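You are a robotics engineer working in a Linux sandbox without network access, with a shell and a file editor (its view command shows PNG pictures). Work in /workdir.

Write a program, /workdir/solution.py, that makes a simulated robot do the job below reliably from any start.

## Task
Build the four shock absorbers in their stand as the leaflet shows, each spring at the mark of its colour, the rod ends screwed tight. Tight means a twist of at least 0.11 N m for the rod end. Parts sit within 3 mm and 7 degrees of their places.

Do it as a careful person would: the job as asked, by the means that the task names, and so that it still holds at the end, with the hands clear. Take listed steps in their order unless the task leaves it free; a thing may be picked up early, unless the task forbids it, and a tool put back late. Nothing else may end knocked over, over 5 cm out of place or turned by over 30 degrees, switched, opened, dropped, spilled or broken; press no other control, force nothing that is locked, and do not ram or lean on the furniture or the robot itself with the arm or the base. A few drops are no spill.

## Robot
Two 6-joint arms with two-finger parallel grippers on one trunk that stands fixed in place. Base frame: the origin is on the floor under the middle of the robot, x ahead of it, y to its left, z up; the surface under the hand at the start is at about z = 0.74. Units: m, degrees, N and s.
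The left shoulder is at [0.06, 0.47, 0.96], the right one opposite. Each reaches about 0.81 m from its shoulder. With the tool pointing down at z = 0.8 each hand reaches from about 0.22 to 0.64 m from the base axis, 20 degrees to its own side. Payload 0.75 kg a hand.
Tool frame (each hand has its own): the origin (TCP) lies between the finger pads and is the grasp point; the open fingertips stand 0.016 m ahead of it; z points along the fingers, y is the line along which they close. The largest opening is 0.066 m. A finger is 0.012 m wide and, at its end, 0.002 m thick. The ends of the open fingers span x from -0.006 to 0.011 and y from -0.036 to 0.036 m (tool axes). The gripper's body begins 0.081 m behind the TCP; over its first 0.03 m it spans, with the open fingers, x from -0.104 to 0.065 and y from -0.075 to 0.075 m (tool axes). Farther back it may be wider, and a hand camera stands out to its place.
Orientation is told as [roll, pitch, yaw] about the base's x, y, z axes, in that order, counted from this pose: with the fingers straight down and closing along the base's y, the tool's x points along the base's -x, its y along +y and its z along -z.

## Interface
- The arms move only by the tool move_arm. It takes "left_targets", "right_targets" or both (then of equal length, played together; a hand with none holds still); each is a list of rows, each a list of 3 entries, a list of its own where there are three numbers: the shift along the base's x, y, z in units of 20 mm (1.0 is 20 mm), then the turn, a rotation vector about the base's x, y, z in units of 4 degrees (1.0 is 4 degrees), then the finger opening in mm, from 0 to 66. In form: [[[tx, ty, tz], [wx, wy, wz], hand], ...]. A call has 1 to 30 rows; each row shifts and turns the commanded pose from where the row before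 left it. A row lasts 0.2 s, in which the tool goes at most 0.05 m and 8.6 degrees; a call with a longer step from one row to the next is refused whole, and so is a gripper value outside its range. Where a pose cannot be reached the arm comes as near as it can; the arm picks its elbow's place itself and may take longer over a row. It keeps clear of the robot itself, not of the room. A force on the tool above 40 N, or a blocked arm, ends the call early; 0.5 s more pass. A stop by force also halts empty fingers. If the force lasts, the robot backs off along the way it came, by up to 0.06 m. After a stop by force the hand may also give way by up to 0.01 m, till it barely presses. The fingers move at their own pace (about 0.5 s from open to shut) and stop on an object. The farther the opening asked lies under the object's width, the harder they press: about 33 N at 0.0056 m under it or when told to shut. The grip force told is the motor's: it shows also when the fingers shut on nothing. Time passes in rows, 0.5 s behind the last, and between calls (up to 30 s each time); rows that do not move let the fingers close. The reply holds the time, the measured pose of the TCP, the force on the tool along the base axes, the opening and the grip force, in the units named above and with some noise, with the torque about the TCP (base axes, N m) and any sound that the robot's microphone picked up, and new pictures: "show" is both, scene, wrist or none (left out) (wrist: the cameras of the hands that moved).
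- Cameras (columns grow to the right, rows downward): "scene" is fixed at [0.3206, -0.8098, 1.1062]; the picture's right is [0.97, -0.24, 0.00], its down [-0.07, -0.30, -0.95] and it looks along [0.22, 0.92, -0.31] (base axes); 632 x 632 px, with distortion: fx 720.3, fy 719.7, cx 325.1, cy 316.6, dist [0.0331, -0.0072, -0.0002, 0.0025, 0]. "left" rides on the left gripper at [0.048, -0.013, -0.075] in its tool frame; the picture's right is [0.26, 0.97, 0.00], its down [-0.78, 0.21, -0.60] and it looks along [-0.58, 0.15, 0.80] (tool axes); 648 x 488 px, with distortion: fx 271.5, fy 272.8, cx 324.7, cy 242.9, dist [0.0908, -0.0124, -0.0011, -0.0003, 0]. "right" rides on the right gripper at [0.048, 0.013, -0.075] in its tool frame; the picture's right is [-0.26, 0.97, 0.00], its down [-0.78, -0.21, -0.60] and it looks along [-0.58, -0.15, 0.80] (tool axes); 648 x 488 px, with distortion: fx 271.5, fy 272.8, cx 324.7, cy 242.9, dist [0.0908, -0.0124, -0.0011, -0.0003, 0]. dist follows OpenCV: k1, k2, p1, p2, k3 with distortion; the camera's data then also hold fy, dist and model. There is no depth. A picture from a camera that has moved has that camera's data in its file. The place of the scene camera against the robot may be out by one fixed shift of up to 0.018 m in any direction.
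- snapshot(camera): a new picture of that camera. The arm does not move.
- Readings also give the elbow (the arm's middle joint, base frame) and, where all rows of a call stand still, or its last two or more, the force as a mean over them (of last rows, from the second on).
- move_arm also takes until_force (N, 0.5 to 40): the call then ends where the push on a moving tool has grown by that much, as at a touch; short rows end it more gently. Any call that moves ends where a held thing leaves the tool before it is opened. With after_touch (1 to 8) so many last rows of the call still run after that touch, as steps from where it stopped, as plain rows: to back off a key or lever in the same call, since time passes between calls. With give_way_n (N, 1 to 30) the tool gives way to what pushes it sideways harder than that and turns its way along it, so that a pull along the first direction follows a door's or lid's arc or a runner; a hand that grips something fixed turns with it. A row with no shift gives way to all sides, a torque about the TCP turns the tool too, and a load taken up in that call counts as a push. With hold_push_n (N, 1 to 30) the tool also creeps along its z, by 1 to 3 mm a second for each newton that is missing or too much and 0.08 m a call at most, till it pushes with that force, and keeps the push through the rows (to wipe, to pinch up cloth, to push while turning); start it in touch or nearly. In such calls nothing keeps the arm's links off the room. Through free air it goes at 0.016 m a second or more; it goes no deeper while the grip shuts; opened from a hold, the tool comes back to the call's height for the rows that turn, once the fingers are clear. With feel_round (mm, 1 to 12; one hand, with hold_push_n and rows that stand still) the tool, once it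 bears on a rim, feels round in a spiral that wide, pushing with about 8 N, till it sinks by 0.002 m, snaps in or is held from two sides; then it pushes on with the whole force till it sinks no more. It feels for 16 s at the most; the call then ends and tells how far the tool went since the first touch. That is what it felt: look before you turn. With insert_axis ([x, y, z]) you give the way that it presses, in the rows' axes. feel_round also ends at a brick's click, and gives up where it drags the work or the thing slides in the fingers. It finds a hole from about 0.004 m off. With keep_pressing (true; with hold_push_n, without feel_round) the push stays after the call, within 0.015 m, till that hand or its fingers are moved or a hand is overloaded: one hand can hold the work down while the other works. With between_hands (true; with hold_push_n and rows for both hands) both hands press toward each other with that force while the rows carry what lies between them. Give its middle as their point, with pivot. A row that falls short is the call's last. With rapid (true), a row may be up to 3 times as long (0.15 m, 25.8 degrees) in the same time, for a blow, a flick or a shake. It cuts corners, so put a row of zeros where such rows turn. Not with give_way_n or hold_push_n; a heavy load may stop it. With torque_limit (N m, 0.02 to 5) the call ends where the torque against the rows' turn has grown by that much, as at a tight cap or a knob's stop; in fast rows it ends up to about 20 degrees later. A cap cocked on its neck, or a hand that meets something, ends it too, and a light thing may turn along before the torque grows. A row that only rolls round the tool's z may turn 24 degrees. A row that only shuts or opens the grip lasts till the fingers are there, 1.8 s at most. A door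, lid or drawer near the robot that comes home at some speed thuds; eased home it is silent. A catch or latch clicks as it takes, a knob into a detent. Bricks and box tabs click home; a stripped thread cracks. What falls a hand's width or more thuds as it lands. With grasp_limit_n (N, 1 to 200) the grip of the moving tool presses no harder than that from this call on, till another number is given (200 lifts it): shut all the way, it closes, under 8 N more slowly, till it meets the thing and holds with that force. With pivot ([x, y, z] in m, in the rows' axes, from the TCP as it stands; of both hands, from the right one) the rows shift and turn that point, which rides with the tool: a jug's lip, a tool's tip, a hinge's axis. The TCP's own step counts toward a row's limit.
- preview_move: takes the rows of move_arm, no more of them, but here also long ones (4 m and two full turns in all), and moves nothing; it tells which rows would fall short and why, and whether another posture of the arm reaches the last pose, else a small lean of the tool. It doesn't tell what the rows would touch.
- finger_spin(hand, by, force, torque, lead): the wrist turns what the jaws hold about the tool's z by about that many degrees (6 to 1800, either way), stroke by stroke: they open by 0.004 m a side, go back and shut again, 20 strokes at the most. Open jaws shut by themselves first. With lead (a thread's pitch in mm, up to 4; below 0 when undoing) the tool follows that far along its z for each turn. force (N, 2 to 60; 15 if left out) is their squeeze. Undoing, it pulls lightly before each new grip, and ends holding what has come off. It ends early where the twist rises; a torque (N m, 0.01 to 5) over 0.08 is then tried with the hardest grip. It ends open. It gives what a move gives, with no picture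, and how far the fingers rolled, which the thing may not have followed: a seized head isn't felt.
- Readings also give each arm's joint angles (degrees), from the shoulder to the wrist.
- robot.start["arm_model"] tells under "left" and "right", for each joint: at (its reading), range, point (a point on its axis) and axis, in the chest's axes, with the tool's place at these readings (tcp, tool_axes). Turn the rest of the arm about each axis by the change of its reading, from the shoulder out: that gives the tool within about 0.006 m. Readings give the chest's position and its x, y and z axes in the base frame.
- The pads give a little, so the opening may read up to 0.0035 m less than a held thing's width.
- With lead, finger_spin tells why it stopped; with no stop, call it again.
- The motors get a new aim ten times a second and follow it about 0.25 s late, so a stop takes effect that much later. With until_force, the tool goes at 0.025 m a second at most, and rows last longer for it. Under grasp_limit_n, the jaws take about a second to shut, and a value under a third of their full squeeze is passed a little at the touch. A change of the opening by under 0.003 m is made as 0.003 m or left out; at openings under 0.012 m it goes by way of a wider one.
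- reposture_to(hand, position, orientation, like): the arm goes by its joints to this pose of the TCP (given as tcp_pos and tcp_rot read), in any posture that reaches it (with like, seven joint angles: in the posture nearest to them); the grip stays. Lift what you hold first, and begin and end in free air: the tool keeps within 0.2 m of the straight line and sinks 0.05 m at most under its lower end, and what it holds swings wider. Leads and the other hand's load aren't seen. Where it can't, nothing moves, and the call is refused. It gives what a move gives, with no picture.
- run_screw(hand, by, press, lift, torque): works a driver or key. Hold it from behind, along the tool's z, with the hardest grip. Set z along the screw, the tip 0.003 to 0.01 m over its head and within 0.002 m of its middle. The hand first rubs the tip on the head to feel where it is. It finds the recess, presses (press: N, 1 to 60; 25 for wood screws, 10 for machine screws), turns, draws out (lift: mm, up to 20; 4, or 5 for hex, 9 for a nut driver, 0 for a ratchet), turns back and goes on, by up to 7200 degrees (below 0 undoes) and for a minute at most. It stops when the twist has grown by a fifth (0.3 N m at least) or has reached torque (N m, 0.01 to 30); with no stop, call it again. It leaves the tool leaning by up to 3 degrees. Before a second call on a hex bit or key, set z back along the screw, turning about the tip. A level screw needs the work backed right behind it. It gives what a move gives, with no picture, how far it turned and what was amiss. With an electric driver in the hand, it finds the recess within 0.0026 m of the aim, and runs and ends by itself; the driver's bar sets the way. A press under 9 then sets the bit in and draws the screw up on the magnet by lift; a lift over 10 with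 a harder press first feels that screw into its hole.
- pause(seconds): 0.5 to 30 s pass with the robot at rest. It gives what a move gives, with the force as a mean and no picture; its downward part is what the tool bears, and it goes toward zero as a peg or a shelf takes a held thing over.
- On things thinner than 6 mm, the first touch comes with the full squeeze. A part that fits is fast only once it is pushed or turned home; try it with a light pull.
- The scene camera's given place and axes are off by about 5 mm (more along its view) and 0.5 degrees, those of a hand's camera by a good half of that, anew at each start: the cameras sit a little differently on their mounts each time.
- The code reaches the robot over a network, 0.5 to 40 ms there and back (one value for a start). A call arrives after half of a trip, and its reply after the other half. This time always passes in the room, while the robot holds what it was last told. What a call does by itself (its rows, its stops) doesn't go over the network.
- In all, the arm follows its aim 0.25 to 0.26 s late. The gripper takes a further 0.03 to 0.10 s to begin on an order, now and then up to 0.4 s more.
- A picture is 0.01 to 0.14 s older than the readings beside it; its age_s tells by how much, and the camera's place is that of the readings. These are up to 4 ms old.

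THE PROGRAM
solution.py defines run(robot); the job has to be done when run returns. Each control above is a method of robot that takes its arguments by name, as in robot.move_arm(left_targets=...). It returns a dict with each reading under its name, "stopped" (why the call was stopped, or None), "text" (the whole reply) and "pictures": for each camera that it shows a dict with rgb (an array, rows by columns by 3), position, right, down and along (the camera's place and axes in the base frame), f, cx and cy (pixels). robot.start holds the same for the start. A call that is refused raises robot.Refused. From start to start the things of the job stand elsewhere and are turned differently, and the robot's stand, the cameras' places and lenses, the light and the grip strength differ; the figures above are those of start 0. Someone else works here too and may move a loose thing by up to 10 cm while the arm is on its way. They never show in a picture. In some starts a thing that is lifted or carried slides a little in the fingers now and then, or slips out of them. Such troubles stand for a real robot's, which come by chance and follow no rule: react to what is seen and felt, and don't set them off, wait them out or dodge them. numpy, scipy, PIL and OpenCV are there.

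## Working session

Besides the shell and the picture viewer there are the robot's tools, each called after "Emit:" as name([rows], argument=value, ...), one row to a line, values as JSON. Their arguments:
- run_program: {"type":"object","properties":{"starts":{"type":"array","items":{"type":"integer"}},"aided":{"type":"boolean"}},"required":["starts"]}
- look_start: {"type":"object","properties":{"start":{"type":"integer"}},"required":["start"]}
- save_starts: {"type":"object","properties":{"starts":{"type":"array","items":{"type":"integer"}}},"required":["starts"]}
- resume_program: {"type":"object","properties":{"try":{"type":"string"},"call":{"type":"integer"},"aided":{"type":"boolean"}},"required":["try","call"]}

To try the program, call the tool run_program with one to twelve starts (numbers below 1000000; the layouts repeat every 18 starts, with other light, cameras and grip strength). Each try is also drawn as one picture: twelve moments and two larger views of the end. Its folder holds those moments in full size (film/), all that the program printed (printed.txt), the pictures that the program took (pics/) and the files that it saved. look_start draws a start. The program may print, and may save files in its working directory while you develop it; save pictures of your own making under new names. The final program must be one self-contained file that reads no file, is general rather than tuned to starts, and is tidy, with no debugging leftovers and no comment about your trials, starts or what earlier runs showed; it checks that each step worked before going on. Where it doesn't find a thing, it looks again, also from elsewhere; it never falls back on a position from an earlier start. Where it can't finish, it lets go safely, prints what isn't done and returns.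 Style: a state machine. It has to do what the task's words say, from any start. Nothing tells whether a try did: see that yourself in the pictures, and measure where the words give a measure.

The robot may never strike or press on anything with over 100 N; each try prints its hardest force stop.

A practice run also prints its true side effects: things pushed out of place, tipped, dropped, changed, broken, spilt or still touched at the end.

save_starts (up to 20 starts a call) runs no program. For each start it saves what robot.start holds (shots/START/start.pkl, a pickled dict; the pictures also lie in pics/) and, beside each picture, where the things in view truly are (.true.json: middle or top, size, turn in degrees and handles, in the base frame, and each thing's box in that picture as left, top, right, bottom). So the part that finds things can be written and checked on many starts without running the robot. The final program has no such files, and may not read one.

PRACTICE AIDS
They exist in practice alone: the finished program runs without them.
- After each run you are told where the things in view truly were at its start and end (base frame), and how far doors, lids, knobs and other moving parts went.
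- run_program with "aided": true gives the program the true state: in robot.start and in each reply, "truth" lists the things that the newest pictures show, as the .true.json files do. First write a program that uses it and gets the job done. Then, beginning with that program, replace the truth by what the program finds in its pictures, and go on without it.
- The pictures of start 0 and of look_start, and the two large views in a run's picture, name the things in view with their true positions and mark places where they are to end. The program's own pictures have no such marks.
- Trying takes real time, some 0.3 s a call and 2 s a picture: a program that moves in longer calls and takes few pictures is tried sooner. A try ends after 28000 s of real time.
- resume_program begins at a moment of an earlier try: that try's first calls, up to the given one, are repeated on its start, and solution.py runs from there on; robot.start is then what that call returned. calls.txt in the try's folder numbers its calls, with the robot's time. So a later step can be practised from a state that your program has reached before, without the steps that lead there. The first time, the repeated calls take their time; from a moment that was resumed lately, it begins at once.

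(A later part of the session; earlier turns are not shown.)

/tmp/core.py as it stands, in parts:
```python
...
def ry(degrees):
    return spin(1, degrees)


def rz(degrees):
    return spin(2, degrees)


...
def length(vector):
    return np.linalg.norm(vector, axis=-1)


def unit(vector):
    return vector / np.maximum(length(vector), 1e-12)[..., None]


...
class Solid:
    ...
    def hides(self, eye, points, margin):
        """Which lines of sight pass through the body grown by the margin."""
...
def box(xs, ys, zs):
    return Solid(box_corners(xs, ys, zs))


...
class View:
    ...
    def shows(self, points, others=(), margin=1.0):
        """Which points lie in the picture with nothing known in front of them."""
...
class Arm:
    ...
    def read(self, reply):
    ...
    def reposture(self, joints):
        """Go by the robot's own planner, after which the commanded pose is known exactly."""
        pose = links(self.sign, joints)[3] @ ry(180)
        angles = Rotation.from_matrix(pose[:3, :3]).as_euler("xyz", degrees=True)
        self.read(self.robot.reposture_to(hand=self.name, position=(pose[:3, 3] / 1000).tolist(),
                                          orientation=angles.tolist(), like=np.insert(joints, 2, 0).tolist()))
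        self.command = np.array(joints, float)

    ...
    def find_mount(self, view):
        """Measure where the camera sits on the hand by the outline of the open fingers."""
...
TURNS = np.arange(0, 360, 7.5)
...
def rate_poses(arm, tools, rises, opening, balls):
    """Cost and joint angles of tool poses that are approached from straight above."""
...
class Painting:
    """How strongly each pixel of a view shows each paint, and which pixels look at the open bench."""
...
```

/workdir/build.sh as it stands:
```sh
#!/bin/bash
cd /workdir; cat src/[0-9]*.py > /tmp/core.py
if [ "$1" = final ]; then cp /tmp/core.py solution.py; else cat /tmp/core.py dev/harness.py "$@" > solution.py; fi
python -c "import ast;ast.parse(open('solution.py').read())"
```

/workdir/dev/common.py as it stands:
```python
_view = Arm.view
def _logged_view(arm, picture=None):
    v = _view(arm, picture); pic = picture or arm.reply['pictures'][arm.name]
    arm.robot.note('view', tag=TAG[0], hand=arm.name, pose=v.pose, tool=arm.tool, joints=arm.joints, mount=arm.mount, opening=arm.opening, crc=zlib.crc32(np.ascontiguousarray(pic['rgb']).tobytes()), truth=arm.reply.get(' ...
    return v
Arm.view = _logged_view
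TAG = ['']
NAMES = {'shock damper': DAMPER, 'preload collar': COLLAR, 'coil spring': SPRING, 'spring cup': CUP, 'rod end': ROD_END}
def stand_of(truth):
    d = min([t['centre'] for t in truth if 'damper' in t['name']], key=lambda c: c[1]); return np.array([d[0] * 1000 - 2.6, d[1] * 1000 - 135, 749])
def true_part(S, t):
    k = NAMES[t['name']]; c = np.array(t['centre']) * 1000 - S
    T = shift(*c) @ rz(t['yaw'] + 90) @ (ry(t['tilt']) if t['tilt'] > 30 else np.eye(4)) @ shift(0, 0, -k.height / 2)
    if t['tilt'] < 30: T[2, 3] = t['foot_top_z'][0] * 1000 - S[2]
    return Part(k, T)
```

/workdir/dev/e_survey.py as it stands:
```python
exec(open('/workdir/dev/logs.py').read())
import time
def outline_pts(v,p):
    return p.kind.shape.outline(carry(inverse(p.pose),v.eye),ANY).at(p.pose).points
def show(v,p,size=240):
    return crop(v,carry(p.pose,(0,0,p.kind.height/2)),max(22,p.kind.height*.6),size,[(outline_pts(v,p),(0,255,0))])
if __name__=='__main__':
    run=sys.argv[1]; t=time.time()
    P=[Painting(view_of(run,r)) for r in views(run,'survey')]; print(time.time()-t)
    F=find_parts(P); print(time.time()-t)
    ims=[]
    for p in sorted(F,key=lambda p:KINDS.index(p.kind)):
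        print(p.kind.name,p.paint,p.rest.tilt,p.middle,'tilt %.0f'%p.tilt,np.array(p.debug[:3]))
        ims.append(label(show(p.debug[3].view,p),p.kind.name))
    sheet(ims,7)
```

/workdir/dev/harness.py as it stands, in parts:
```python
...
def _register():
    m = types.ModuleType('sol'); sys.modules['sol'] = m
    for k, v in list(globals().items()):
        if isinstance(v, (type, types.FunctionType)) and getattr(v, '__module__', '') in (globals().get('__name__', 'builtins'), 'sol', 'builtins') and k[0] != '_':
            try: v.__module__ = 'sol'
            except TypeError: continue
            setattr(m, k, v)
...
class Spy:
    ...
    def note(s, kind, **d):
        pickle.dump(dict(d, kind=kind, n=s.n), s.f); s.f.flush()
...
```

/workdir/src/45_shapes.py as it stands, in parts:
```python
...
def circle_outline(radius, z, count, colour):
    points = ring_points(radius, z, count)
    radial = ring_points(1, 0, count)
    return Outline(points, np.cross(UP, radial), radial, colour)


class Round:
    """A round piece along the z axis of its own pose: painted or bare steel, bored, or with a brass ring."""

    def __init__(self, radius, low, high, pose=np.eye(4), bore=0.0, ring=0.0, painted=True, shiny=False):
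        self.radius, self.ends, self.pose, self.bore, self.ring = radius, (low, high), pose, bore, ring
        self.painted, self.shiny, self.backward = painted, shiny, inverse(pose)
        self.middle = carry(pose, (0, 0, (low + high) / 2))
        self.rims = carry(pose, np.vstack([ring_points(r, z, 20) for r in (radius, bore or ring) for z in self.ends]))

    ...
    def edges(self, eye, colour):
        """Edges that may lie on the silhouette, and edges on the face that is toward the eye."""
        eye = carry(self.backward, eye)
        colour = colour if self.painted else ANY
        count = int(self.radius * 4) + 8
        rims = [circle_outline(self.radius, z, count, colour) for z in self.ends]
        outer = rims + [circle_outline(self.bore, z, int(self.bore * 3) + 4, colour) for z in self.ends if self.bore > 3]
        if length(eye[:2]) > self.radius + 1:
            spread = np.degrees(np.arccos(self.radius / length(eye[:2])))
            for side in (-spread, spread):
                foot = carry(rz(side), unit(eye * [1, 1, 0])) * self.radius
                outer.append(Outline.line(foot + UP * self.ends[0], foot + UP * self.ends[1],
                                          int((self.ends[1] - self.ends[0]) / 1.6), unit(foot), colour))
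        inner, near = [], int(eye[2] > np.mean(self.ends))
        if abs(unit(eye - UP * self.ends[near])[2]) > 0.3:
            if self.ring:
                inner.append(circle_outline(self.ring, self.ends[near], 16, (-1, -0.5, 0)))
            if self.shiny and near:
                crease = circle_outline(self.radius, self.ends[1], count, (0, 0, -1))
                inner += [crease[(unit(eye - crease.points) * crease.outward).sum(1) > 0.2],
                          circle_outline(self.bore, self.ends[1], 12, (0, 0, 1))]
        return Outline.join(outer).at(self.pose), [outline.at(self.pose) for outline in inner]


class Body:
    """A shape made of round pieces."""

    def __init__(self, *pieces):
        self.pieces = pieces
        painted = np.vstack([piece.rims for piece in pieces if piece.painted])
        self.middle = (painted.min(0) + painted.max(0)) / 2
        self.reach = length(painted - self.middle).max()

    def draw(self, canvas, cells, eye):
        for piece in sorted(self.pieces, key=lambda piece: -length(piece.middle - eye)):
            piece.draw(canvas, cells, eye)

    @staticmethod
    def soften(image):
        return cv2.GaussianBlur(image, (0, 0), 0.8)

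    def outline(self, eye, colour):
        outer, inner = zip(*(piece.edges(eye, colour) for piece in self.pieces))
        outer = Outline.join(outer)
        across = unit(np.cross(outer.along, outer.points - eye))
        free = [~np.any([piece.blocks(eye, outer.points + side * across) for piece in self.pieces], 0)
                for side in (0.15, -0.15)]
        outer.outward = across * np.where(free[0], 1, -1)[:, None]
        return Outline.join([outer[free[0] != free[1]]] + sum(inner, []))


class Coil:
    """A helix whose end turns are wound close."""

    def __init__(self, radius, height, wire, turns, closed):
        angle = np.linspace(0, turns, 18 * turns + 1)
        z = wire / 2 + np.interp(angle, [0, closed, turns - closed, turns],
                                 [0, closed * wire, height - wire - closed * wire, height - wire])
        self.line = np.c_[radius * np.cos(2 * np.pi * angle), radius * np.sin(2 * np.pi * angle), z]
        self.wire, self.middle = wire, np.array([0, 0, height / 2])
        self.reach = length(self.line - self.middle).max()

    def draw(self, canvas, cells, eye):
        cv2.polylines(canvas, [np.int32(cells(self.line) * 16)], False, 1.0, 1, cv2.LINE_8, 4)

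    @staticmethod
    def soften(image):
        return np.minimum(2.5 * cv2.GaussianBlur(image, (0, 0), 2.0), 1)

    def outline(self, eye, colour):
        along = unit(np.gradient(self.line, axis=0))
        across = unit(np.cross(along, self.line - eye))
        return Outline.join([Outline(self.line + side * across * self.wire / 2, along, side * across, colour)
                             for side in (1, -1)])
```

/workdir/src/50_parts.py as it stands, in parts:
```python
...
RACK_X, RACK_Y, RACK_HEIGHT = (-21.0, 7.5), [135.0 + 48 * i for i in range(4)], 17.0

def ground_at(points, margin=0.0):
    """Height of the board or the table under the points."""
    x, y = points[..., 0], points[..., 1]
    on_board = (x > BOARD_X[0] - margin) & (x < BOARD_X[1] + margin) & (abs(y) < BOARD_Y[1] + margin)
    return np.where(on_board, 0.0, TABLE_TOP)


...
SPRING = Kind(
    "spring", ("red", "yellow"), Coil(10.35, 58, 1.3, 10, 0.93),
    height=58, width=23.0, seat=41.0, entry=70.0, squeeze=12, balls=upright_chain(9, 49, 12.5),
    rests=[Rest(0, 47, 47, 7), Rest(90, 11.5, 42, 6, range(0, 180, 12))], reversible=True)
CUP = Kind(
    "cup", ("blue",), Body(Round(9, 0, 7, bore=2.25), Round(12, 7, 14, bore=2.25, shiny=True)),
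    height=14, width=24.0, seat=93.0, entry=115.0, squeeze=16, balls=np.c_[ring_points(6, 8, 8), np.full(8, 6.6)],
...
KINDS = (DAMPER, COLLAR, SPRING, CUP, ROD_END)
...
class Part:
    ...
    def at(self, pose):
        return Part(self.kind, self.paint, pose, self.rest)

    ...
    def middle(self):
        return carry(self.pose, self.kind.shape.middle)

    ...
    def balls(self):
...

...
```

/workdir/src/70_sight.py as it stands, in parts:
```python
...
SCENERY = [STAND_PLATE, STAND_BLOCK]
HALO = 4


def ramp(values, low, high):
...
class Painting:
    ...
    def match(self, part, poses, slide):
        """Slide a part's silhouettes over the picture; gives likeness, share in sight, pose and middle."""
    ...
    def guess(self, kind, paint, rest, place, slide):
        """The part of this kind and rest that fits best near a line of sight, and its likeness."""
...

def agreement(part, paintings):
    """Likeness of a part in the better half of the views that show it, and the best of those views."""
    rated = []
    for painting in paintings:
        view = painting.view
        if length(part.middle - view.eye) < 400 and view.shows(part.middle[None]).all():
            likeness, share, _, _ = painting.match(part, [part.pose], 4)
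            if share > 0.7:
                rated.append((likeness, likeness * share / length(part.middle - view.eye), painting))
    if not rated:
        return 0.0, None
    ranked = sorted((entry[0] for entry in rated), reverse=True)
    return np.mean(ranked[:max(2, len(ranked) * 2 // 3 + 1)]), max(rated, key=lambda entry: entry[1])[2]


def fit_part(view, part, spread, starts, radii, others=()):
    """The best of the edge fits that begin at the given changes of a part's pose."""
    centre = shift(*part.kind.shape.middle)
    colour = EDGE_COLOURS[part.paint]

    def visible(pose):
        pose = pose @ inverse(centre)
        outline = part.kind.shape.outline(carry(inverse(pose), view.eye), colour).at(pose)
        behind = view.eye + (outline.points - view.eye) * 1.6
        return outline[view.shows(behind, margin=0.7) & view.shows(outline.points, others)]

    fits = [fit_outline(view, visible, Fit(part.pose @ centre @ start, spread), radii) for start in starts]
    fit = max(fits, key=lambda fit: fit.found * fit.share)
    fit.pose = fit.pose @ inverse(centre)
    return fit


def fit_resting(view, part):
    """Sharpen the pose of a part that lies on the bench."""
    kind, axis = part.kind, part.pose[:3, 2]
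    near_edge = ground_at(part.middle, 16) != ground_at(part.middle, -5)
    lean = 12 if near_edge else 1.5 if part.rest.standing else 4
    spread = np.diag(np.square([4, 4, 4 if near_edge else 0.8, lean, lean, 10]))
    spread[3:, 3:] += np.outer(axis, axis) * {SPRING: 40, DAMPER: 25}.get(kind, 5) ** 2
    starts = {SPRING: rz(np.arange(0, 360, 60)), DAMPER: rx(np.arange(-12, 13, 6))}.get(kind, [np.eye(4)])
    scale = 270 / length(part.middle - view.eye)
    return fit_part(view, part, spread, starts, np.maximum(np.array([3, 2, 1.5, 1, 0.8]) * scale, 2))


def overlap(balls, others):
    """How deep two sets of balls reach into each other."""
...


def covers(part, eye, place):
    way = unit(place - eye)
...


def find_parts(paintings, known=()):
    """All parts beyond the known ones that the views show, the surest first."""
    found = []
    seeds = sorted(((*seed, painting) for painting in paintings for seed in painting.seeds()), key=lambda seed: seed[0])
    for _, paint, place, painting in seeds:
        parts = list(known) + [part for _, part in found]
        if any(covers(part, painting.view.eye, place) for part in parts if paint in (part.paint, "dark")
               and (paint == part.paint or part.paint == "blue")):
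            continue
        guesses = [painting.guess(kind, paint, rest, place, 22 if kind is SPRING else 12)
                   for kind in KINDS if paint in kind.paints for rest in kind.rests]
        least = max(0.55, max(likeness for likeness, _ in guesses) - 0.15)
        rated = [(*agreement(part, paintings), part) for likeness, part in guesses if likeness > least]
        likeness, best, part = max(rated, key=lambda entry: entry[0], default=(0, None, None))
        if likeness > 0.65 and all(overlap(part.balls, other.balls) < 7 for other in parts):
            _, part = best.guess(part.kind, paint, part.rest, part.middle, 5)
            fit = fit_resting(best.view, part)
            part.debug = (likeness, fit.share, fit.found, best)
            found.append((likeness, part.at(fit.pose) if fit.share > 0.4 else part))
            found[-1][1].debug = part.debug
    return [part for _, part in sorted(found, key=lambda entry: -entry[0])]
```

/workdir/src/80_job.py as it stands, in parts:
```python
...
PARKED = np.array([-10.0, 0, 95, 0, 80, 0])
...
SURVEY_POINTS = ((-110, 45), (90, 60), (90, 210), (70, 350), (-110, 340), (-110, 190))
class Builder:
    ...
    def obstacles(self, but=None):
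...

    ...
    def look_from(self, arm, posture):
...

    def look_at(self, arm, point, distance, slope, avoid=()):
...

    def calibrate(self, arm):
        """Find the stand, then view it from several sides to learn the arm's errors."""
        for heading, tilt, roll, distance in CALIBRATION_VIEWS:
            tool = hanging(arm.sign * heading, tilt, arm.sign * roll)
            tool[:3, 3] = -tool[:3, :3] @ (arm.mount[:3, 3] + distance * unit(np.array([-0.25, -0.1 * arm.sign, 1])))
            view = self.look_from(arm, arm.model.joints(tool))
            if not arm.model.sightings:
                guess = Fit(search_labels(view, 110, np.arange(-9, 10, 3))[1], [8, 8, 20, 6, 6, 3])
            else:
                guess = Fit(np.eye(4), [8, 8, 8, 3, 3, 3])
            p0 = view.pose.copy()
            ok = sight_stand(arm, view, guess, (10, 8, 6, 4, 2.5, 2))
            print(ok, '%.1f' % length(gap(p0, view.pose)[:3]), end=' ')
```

View /tmp/a.png

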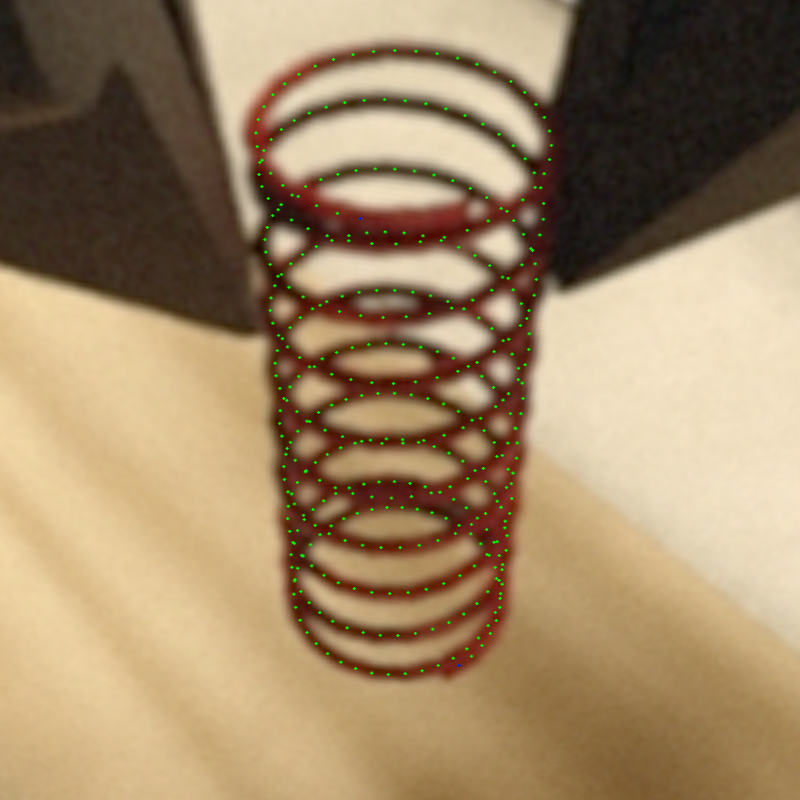

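```bash
cd /workdir; sed -i 's/np.square(\[4, 4, 4 if near_edge/np.square([4.0, 4, 4 if near_edge/' src/70_sight.py; python dev/e_survey.py runs/032_start6
```

```text
0.852445125579834
10.837318420410156
damper blue 94.8 [-40.78 135.02  17.09] tilt 89 [  0.91   0.61 105.  ]
damper blue 94.8 [-39.58 182.54  17.24] tilt 97 [ 0.9   0.68 82.  ]
damper blue 94.8 [-41.55 279.36  16.28] tilt 90 [  0.88   0.67 153.  ]
damper blue 94.8 [-38.51 232.44  16.11] tilt 88 [  0.86   0.75 165.  ]
collar dark 0 [-117.7   279.81    4.81] tilt 2 [ 0.96  0.91 93.  ]
collar dark 0 [-86.3  235.88   4.44] tilt 2 [ 0.96  0.89 89.  ]
collar dark 0 [ 95.81 -73.84   4.56] tilt 2 [ 0.95  0.76 78.  ]
collar dark 0 [-127.74   92.11    5.06] tilt 3 [ 0.95  0.86 90.  ]
collar dark 90 [-12.82 198.21  11.96] tilt 92 [ 0.66  0.4  29.  ]
spring yellow 0 [  97.19 -376.93   20.33] tilt 1 [  0.97   0.51 184.  ]
spring red 0 [  88.61 -175.01   29.21] tilt 1 [  0.96   0.49 177.  ]
spring yellow 0 [  62.56 -234.8    28.97] tilt 2 [  0.95   0.45 163.  ]
spring red 0 [  65.48 -133.1    28.84] tilt 2 [  0.93   0.6  217.  ]
spring red 90 [186.41 339.45   2.5 ] tilt 90 [ 0.85  0.13 42.  ]
cup blue 180 [  40.78 -344.3    -1.01] tilt 179 [ 0.98  0.96 68.  ]
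cup blue 180 [ 91.93 115.75   7.  ] tilt 180 [0.98 0.   0.  ]
cup blue 180 [-141.9   -93.77    7.  ] tilt 180 [0.95 0.   0.  ]
cup blue 62 [ 150.55 -246.92   -4.07] tilt 63 [ 0.94  0.78 65.  ]
rod end dark 97 [  11.57 -391.7    -4.34] tilt 104 [ 0.94  0.96 73.  ]
rod end dark 0 [ -97.45 -182.24   11.95] tilt 1 [ 0.91  0.85 44.  ]
rod end dark 97 [ -87.   -154.47    4.73] tilt 95 [ 0.9   0.82 79.  ]
rod end dark 97 [ -76.29 -237.31    4.63] tilt 93 [ 0.87  0.85 73.  ]
rod end dark 97 [166.79 379.9   -3.98] tilt 96 [ 0.75  0.41 23.  ]
rod end dark 0 [-15.02 247.74  11.98] tilt 1 [ 0.74  0.44 34.  ]
rod end dark 86.8 [-12.42 293.48   5.6 ] tilt 87 [ 0.72  0.72 48.  ]
rod end dark 86.8 [-11.25 147.09   5.53] tilt 86 [ 0.66  0.56 37.  ]
```

View /tmp/a.png

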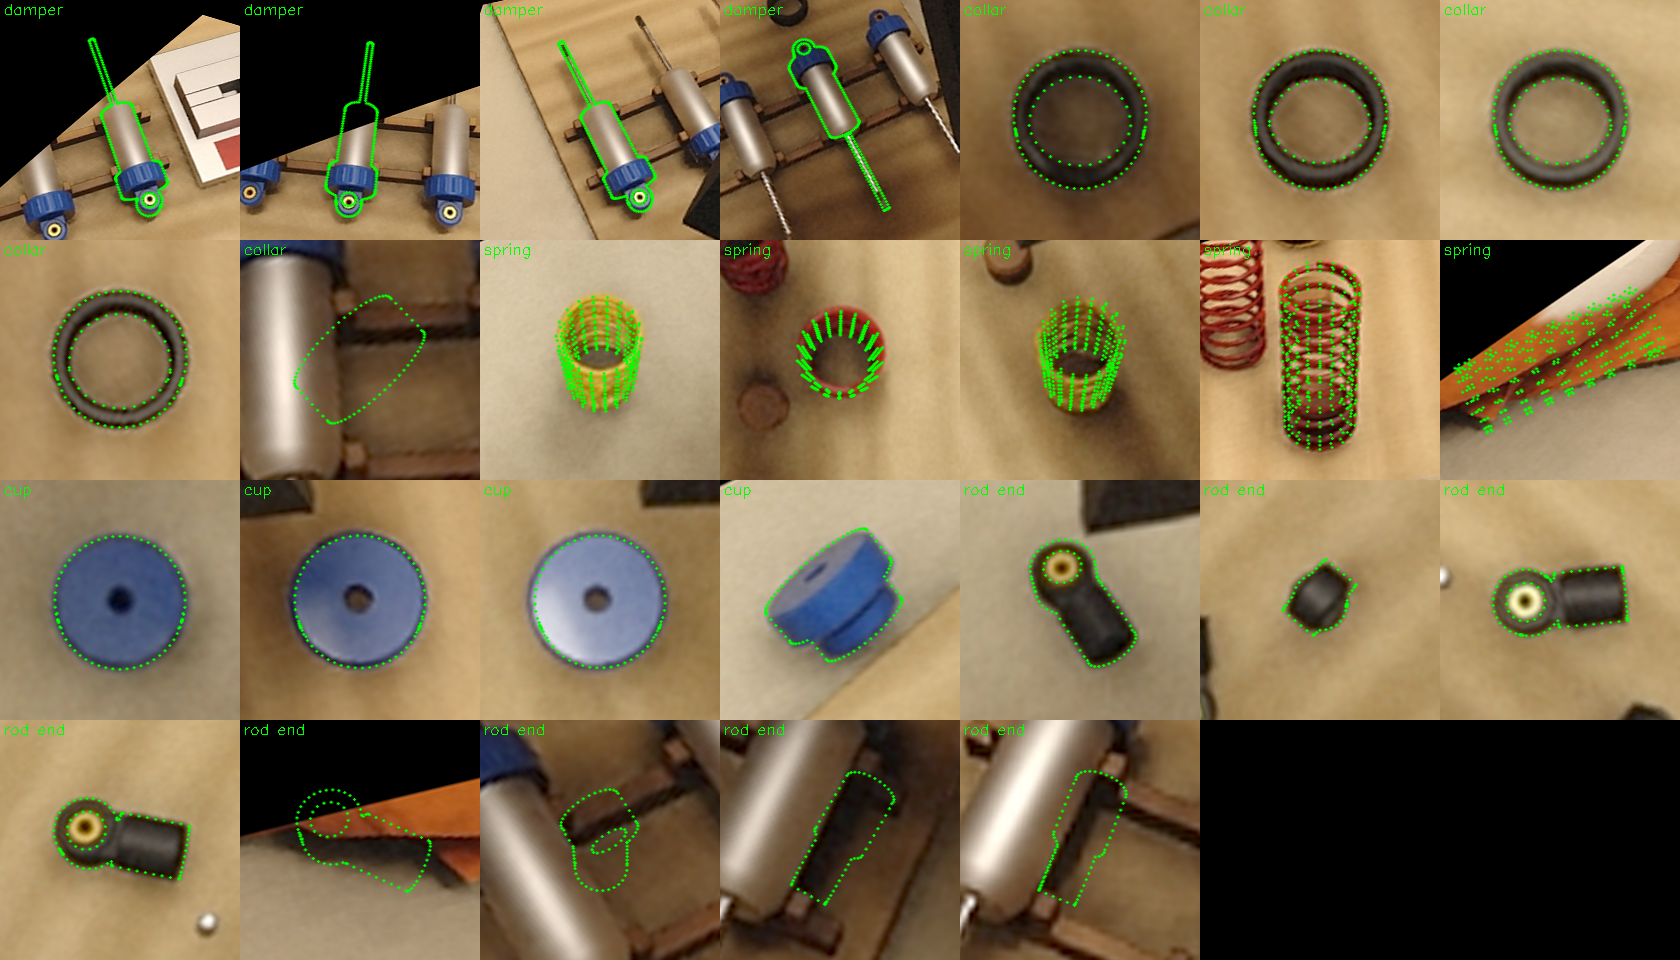

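```bash
cd /workdir; python - <<'E'
s=open('src/70_sight.py').read()
a=s.index('def agreement('); b=s.index('def fit_part(')
s=s[:a]+'''def agreement(part, paintings):
    """Likeness of a part in the better of the views that show it, and those views, the clearest first."""
    rated = []
    for painting in paintings:
        view = painting.view
        distance = length(part.middle - view.eye)
        if distance < 400 and view.shows(part.middle[None]).all():
            likeness, share, _, _ = painting.match(part, [part.pose], 4)
            if share > 0.7:
                whole = view.shows(part.balls[:, :3], margin=3).mean()
                rated.append((likeness, (likeness * share) ** 2 * whole / distance, painting))
    ranked = sorted((entry[0] for entry in rated), reverse=True) or [0]
    return (np.mean(ranked[:max(2, len(ranked) * 2 // 3 + 1)]),
            [entry[2] for entry in sorted(rated, key=lambda entry: -entry[1])])


'''+s[b:]
a=s.index('def find_parts(')
s=s[:a]+'''def identify(painting, paint, place, paintings, kinds=KINDS):
    """The part that best explains a patch of paint in all the views, and how sure that is."""
    guesses = [painting.guess(kind, paint, rest, place, 22 if kind is SPRING else 12)
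               for kind in kinds if paint in kind.paints for rest in kind.rests]
    least = max(0.55, max(likeness for likeness, _ in guesses) - 0.15)
    rated = [(*agreement(part, paintings), part) for likeness, part in guesses if likeness > least]
    least = max([0.65] + [likeness - 0.08 for likeness, _, _ in rated])
    best = (0.0, None)
    for likeness, clearest, part in rated:
        if likeness >= least:
            fits = [fit_resting(other.view, other.guess(part.kind, paint, part.rest, part.middle, 5)[1])
                    for other in clearest[:2]]
            edges = np.mean([fit.share for fit in fits]) / part.kind.shape.usual_share
            sureness = (likeness + min(edges, 1.1)) / 2 - 0.02 * part.kind.rests.index(part.rest)
            if sureness > best[0]:
                best = (sureness, part.at(fits[0].pose))
                best[1].debug = (sureness, likeness, edges, clearest[0])
    return best


def find_parts(paintings, known=()):
    """All parts beyond the known ones that the views show, the surest first."""
    found = []
    seeds = sorted(((*seed, painting) for painting in paintings for seed in painting.seeds()), key=lambda seed: seed[0])
    for _, paint, place, painting in seeds:
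        parts = list(known) + [part for _, part in found]
        if any(covers(part, painting.view.eye, place) for part in parts
               if paint == part.paint or (paint, part.paint) == ("dark", "blue")):
            continue
        if paint == "dark" and RACK.hides(painting.view.eye, place[None], 4)[0]:
            continue
        sureness, part = identify(painting, paint, place, paintings)
        if sureness > SURE and all(overlap(part.balls, other.balls) < 7 for other in parts):
            found.append((sureness, part))
    return [part for _, part in sorted(found, key=lambda entry: -entry[0])]


'''
s=s.replace("HALO = 4\n","HALO = 4\nSURE = 0.68\n")
open('src/70_sight.py','w').write(s)
s=open('src/45_shapes.py').read()
s=s.replace('''    """A shape made of round pieces."""
''','''    """A shape made of round pieces."""
    usual_share = 0.85
''').replace('''    """A helix whose end turns are wound close."""
''','''    """A helix whose end turns are wound close."""
    usual_share = 0.5
''')
s=s.replace('''            if self.shiny and near:
                crease = circle_outline(self.radius, self.ends[1], count, (0, 0, -1))
                inner += [crease[(unit(eye - crease.points) * crease.outward).sum(1) > 0.2],
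                          circle_outline(self.bore, self.ends[1], 12, (0, 0, 1))]
''','''            if self.open_face == near:
                crease = circle_outline(self.radius, self.ends[near], count, (0, 0, -1))
                inner += [crease[(unit(eye - crease.points) * crease.outward).sum(1) > 0.2],
                          circle_outline(self.bore, self.ends[near], 16, (0, 0, 1))]
''').replace("shiny=False","open_face=None").replace("self.painted, self.shiny, self.backward = painted, shiny,","self.painted, self.open_face, self.backward = painted, open_face,")
open('src/45_shapes.py','w').write(s)
s=open('src/50_parts.py').read()
s=s.replace("Body(Round(9, 0, 7, bore=2.25), Round(12, 7, 14, bore=2.25, shiny=True))","Body(Round(9, 0, 7, bore=2.25, open_face=0), Round(12, 7, 14, bore=2.25, open_face=1))")
s=s.replace("\n\n\ndef ground_at","\nRACK = box((RACK_X[0] - 3, RACK_X[1] + 3), (RACK_Y[0] - 17, RACK_Y[-1] + 17), (0, 10))\n\n\ndef ground_at")
open('src/50_parts.py','w').write(s)
E
python dev/e_survey.py runs/032_start6
```

```text
0.579688549041748
8.469422578811646
damper blue 94.8 [-38.51 232.44  16.11] tilt 88 [0.86 0.86 0.85]
damper blue 94.8 [-38.73 185.09  16.05] tilt 88 [0.85 0.9  0.81]
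damper blue 94.8 [-41.55 279.36  16.28] tilt 90 [0.84 0.88 0.8 ]
damper blue 94.8 [-37.12 136.24  16.15] tilt 87 [0.8  0.91 0.7 ]
collar dark 0 [-115.99  277.41    4.48] tilt 1 [1.03 0.96 1.1 ]
collar dark 0 [-86.3  235.88   4.44] tilt 2 [1.03 0.96 1.11]
collar dark 0 [-127.74   92.11    5.06] tilt 3 [1.01 0.95 1.07]
collar dark 0 [ 95.81 -73.84   4.56] tilt 2 [0.95 0.95 0.95]
spring yellow 0 [  97.19 -376.93   20.33] tilt 1 [1.   0.97 1.03]
spring red 0 [  88.61 -175.01   29.21] tilt 1 [0.98 0.96 1.01]
spring red 0 [  65.48 -133.1    28.84] tilt 2 [0.98 0.93 1.03]
spring yellow 0 [  62.56 -234.8    28.97] tilt 2 [0.93 0.95 0.92]
cup blue 0 [ 89.74 116.05   7.01] tilt 1 [1.04 0.98 1.13]
cup blue 0 [  41.67 -343.96   -1.89] tilt 0 [1.03 0.98 1.08]
cup blue 0 [-141.05  -93.25    7.13] tilt 0 [0.96 0.95 0.96]
cup blue 62 [ 150.55 -246.92   -4.07] tilt 63 [0.9  0.94 0.91]
rod end dark 97 [  11.57 -391.7    -4.34] tilt 104 [1.   0.94 1.13]
rod end dark 0 [ -97.45 -182.24   11.95] tilt 1 [0.99 0.91 1.07]
rod end dark 97 [ -76.29 -237.31    4.63] tilt 93 [0.95 0.87 1.08]
rod end dark 97 [ -87.   -154.47    4.73] tilt 95 [0.92 0.9  0.97]
```

View /tmp/a.png

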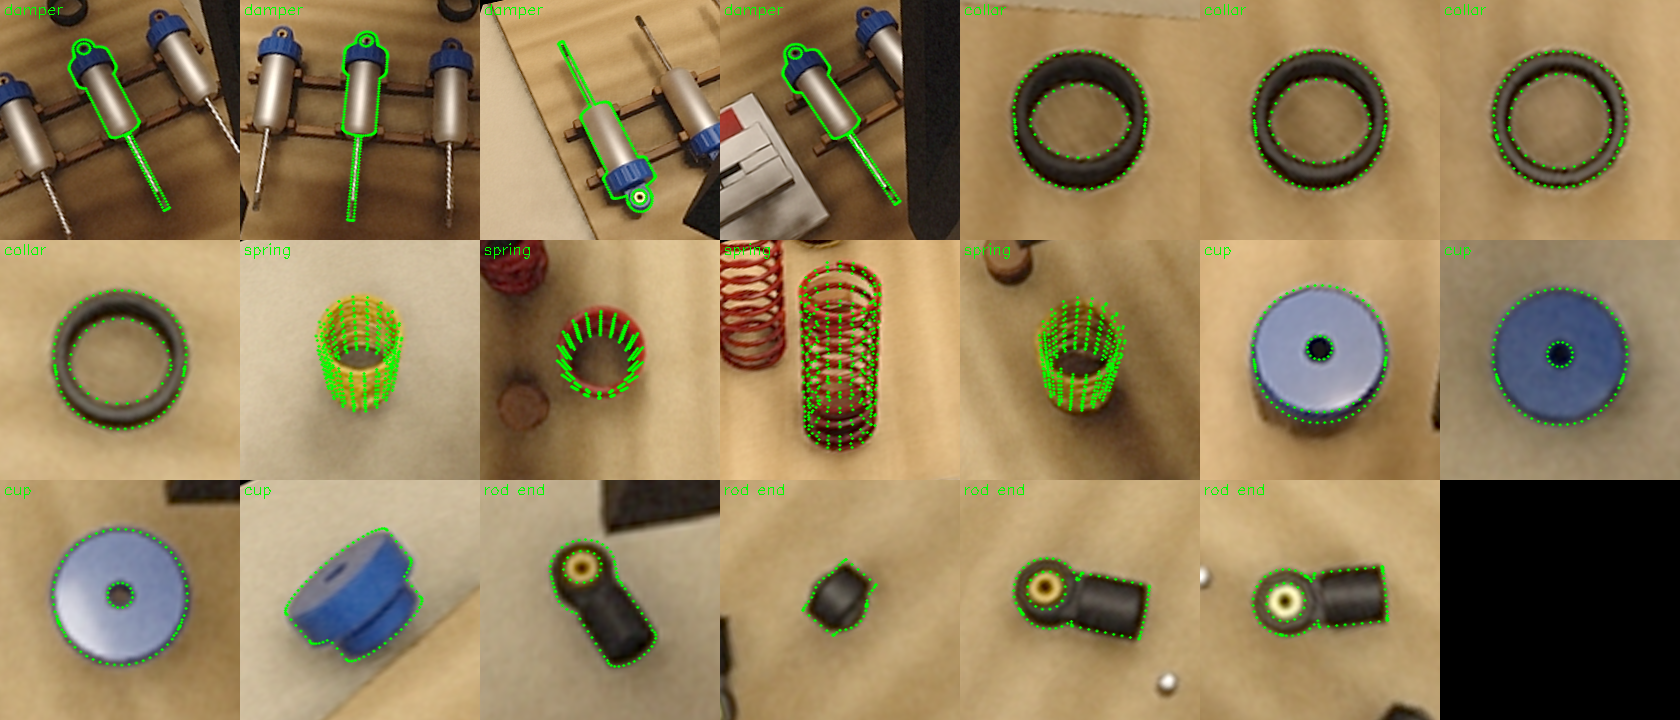

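```bash
cd /workdir; python - <<'E'
s=open('dev/common.py').read()
s=s.replace("return Part(k, T)","return Part(k, k.paints[0], T)")
s+='''def plain(p): return (p.kind.name, p.paint, p.pose, p.kind.rests.index(p.rest) if p.rest in p.kind.rests else None)
'''
open('dev/common.py','w').write(s)
E
cat > dev/p8.py <<'E'
def run(robot):
    _register(); spy = Spy(robot); B = Builder(spy); S = stand_of(spy.start['truth']); rng = np.random.default_rng(int(spy.start['truth'][1]['centre'][0] * 1000))
    spy.note('stand', S=S)
    try:
        TAG[0] = 'start'
        for a in B.arms:
            if not a.find_mount(a.view()): print('nomount', a.name)
            a.reposture(PARKED)
        P = []
        for a in B.arms:
            TAG[0] = 'cal'; B.calibrate(a); TAG[0] = 'survey'
            for x, y in SURVEY_POINTS:
                v = B.look_at(a, (x, -a.sign * y, 0), 250, 0)
                if v is None: print('noview', x, y)
                else: P.append(Painting(v))
            spy.note('model', hand=a.name, model=a.model)
        B.loose = find_parts(P)
        for p in B.loose: del p.debug
        spy.note('parts', parts=[plain(p) for p in B.loose]); print([sum(p.kind is k for p in B.loose) for k in KINDS])
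        picks = []
        for kind, n in zip(KINDS, (1, 1, 2, 2, 4)):
            L = [p for p in B.loose if p.kind is kind]; L.sort(key=lambda p: -int(p.rest is not kind.rests[0]) * 2 - rng.random())
            for p in L[:n]:
                r = p.rest; turns = TURNS[::2] if r.standing else np.array([0.])
                pose = p.pose if r.standing else rz(0) @ p.pose
                if kind is SPRING and not r.standing:
                    ax = p.pose[:3, 2]; pose = rz(np.degrees(np.arctan2(ax[1], ax[0]))) @ ry(90); pose[:3, 3] = p.pose[:3, 3]
                T = (pose @ rz(turns))[:, None] @ r.grasps; best = []
                for a in B.arms:
                    c, q = rate_poses(a, T, (0, 15, 35), kind.width + 16, B.obstacles(p)); c = c + rng.random(c.shape) * 3 + 3 * (T[..., 2, 2] < -0.96); i = np.unravel_index(np.argmin(c), c.shape); best.append((c[i], a.name, a, q[i], p))
                best = min(best, key=lambda b: b[0])
                if np.isfinite(best[0]): picks.append(best)
                else: print('nopick', kind.name, p.middle)
        for c, _, a, q, p in sorted(picks, key=lambda b: b[1], reverse=True):
            TAG[0] = 'hover ' + p.kind.name; a.asked = p.kind.width + 16; B.look_from(a, q); spy.note('target', part=plain(p))
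    except Exception: print(traceback.format_exc()[-300:])
E
sed -i "s/            print(ok, '%.1f' % length(gap(p0, view.pose)\[:3\]), end=' ')/            if not ok: print('nosight', end=' ')/" src/80_job.py
./build.sh dev/common.py dev/p8.py
```

```text
(no output)
```

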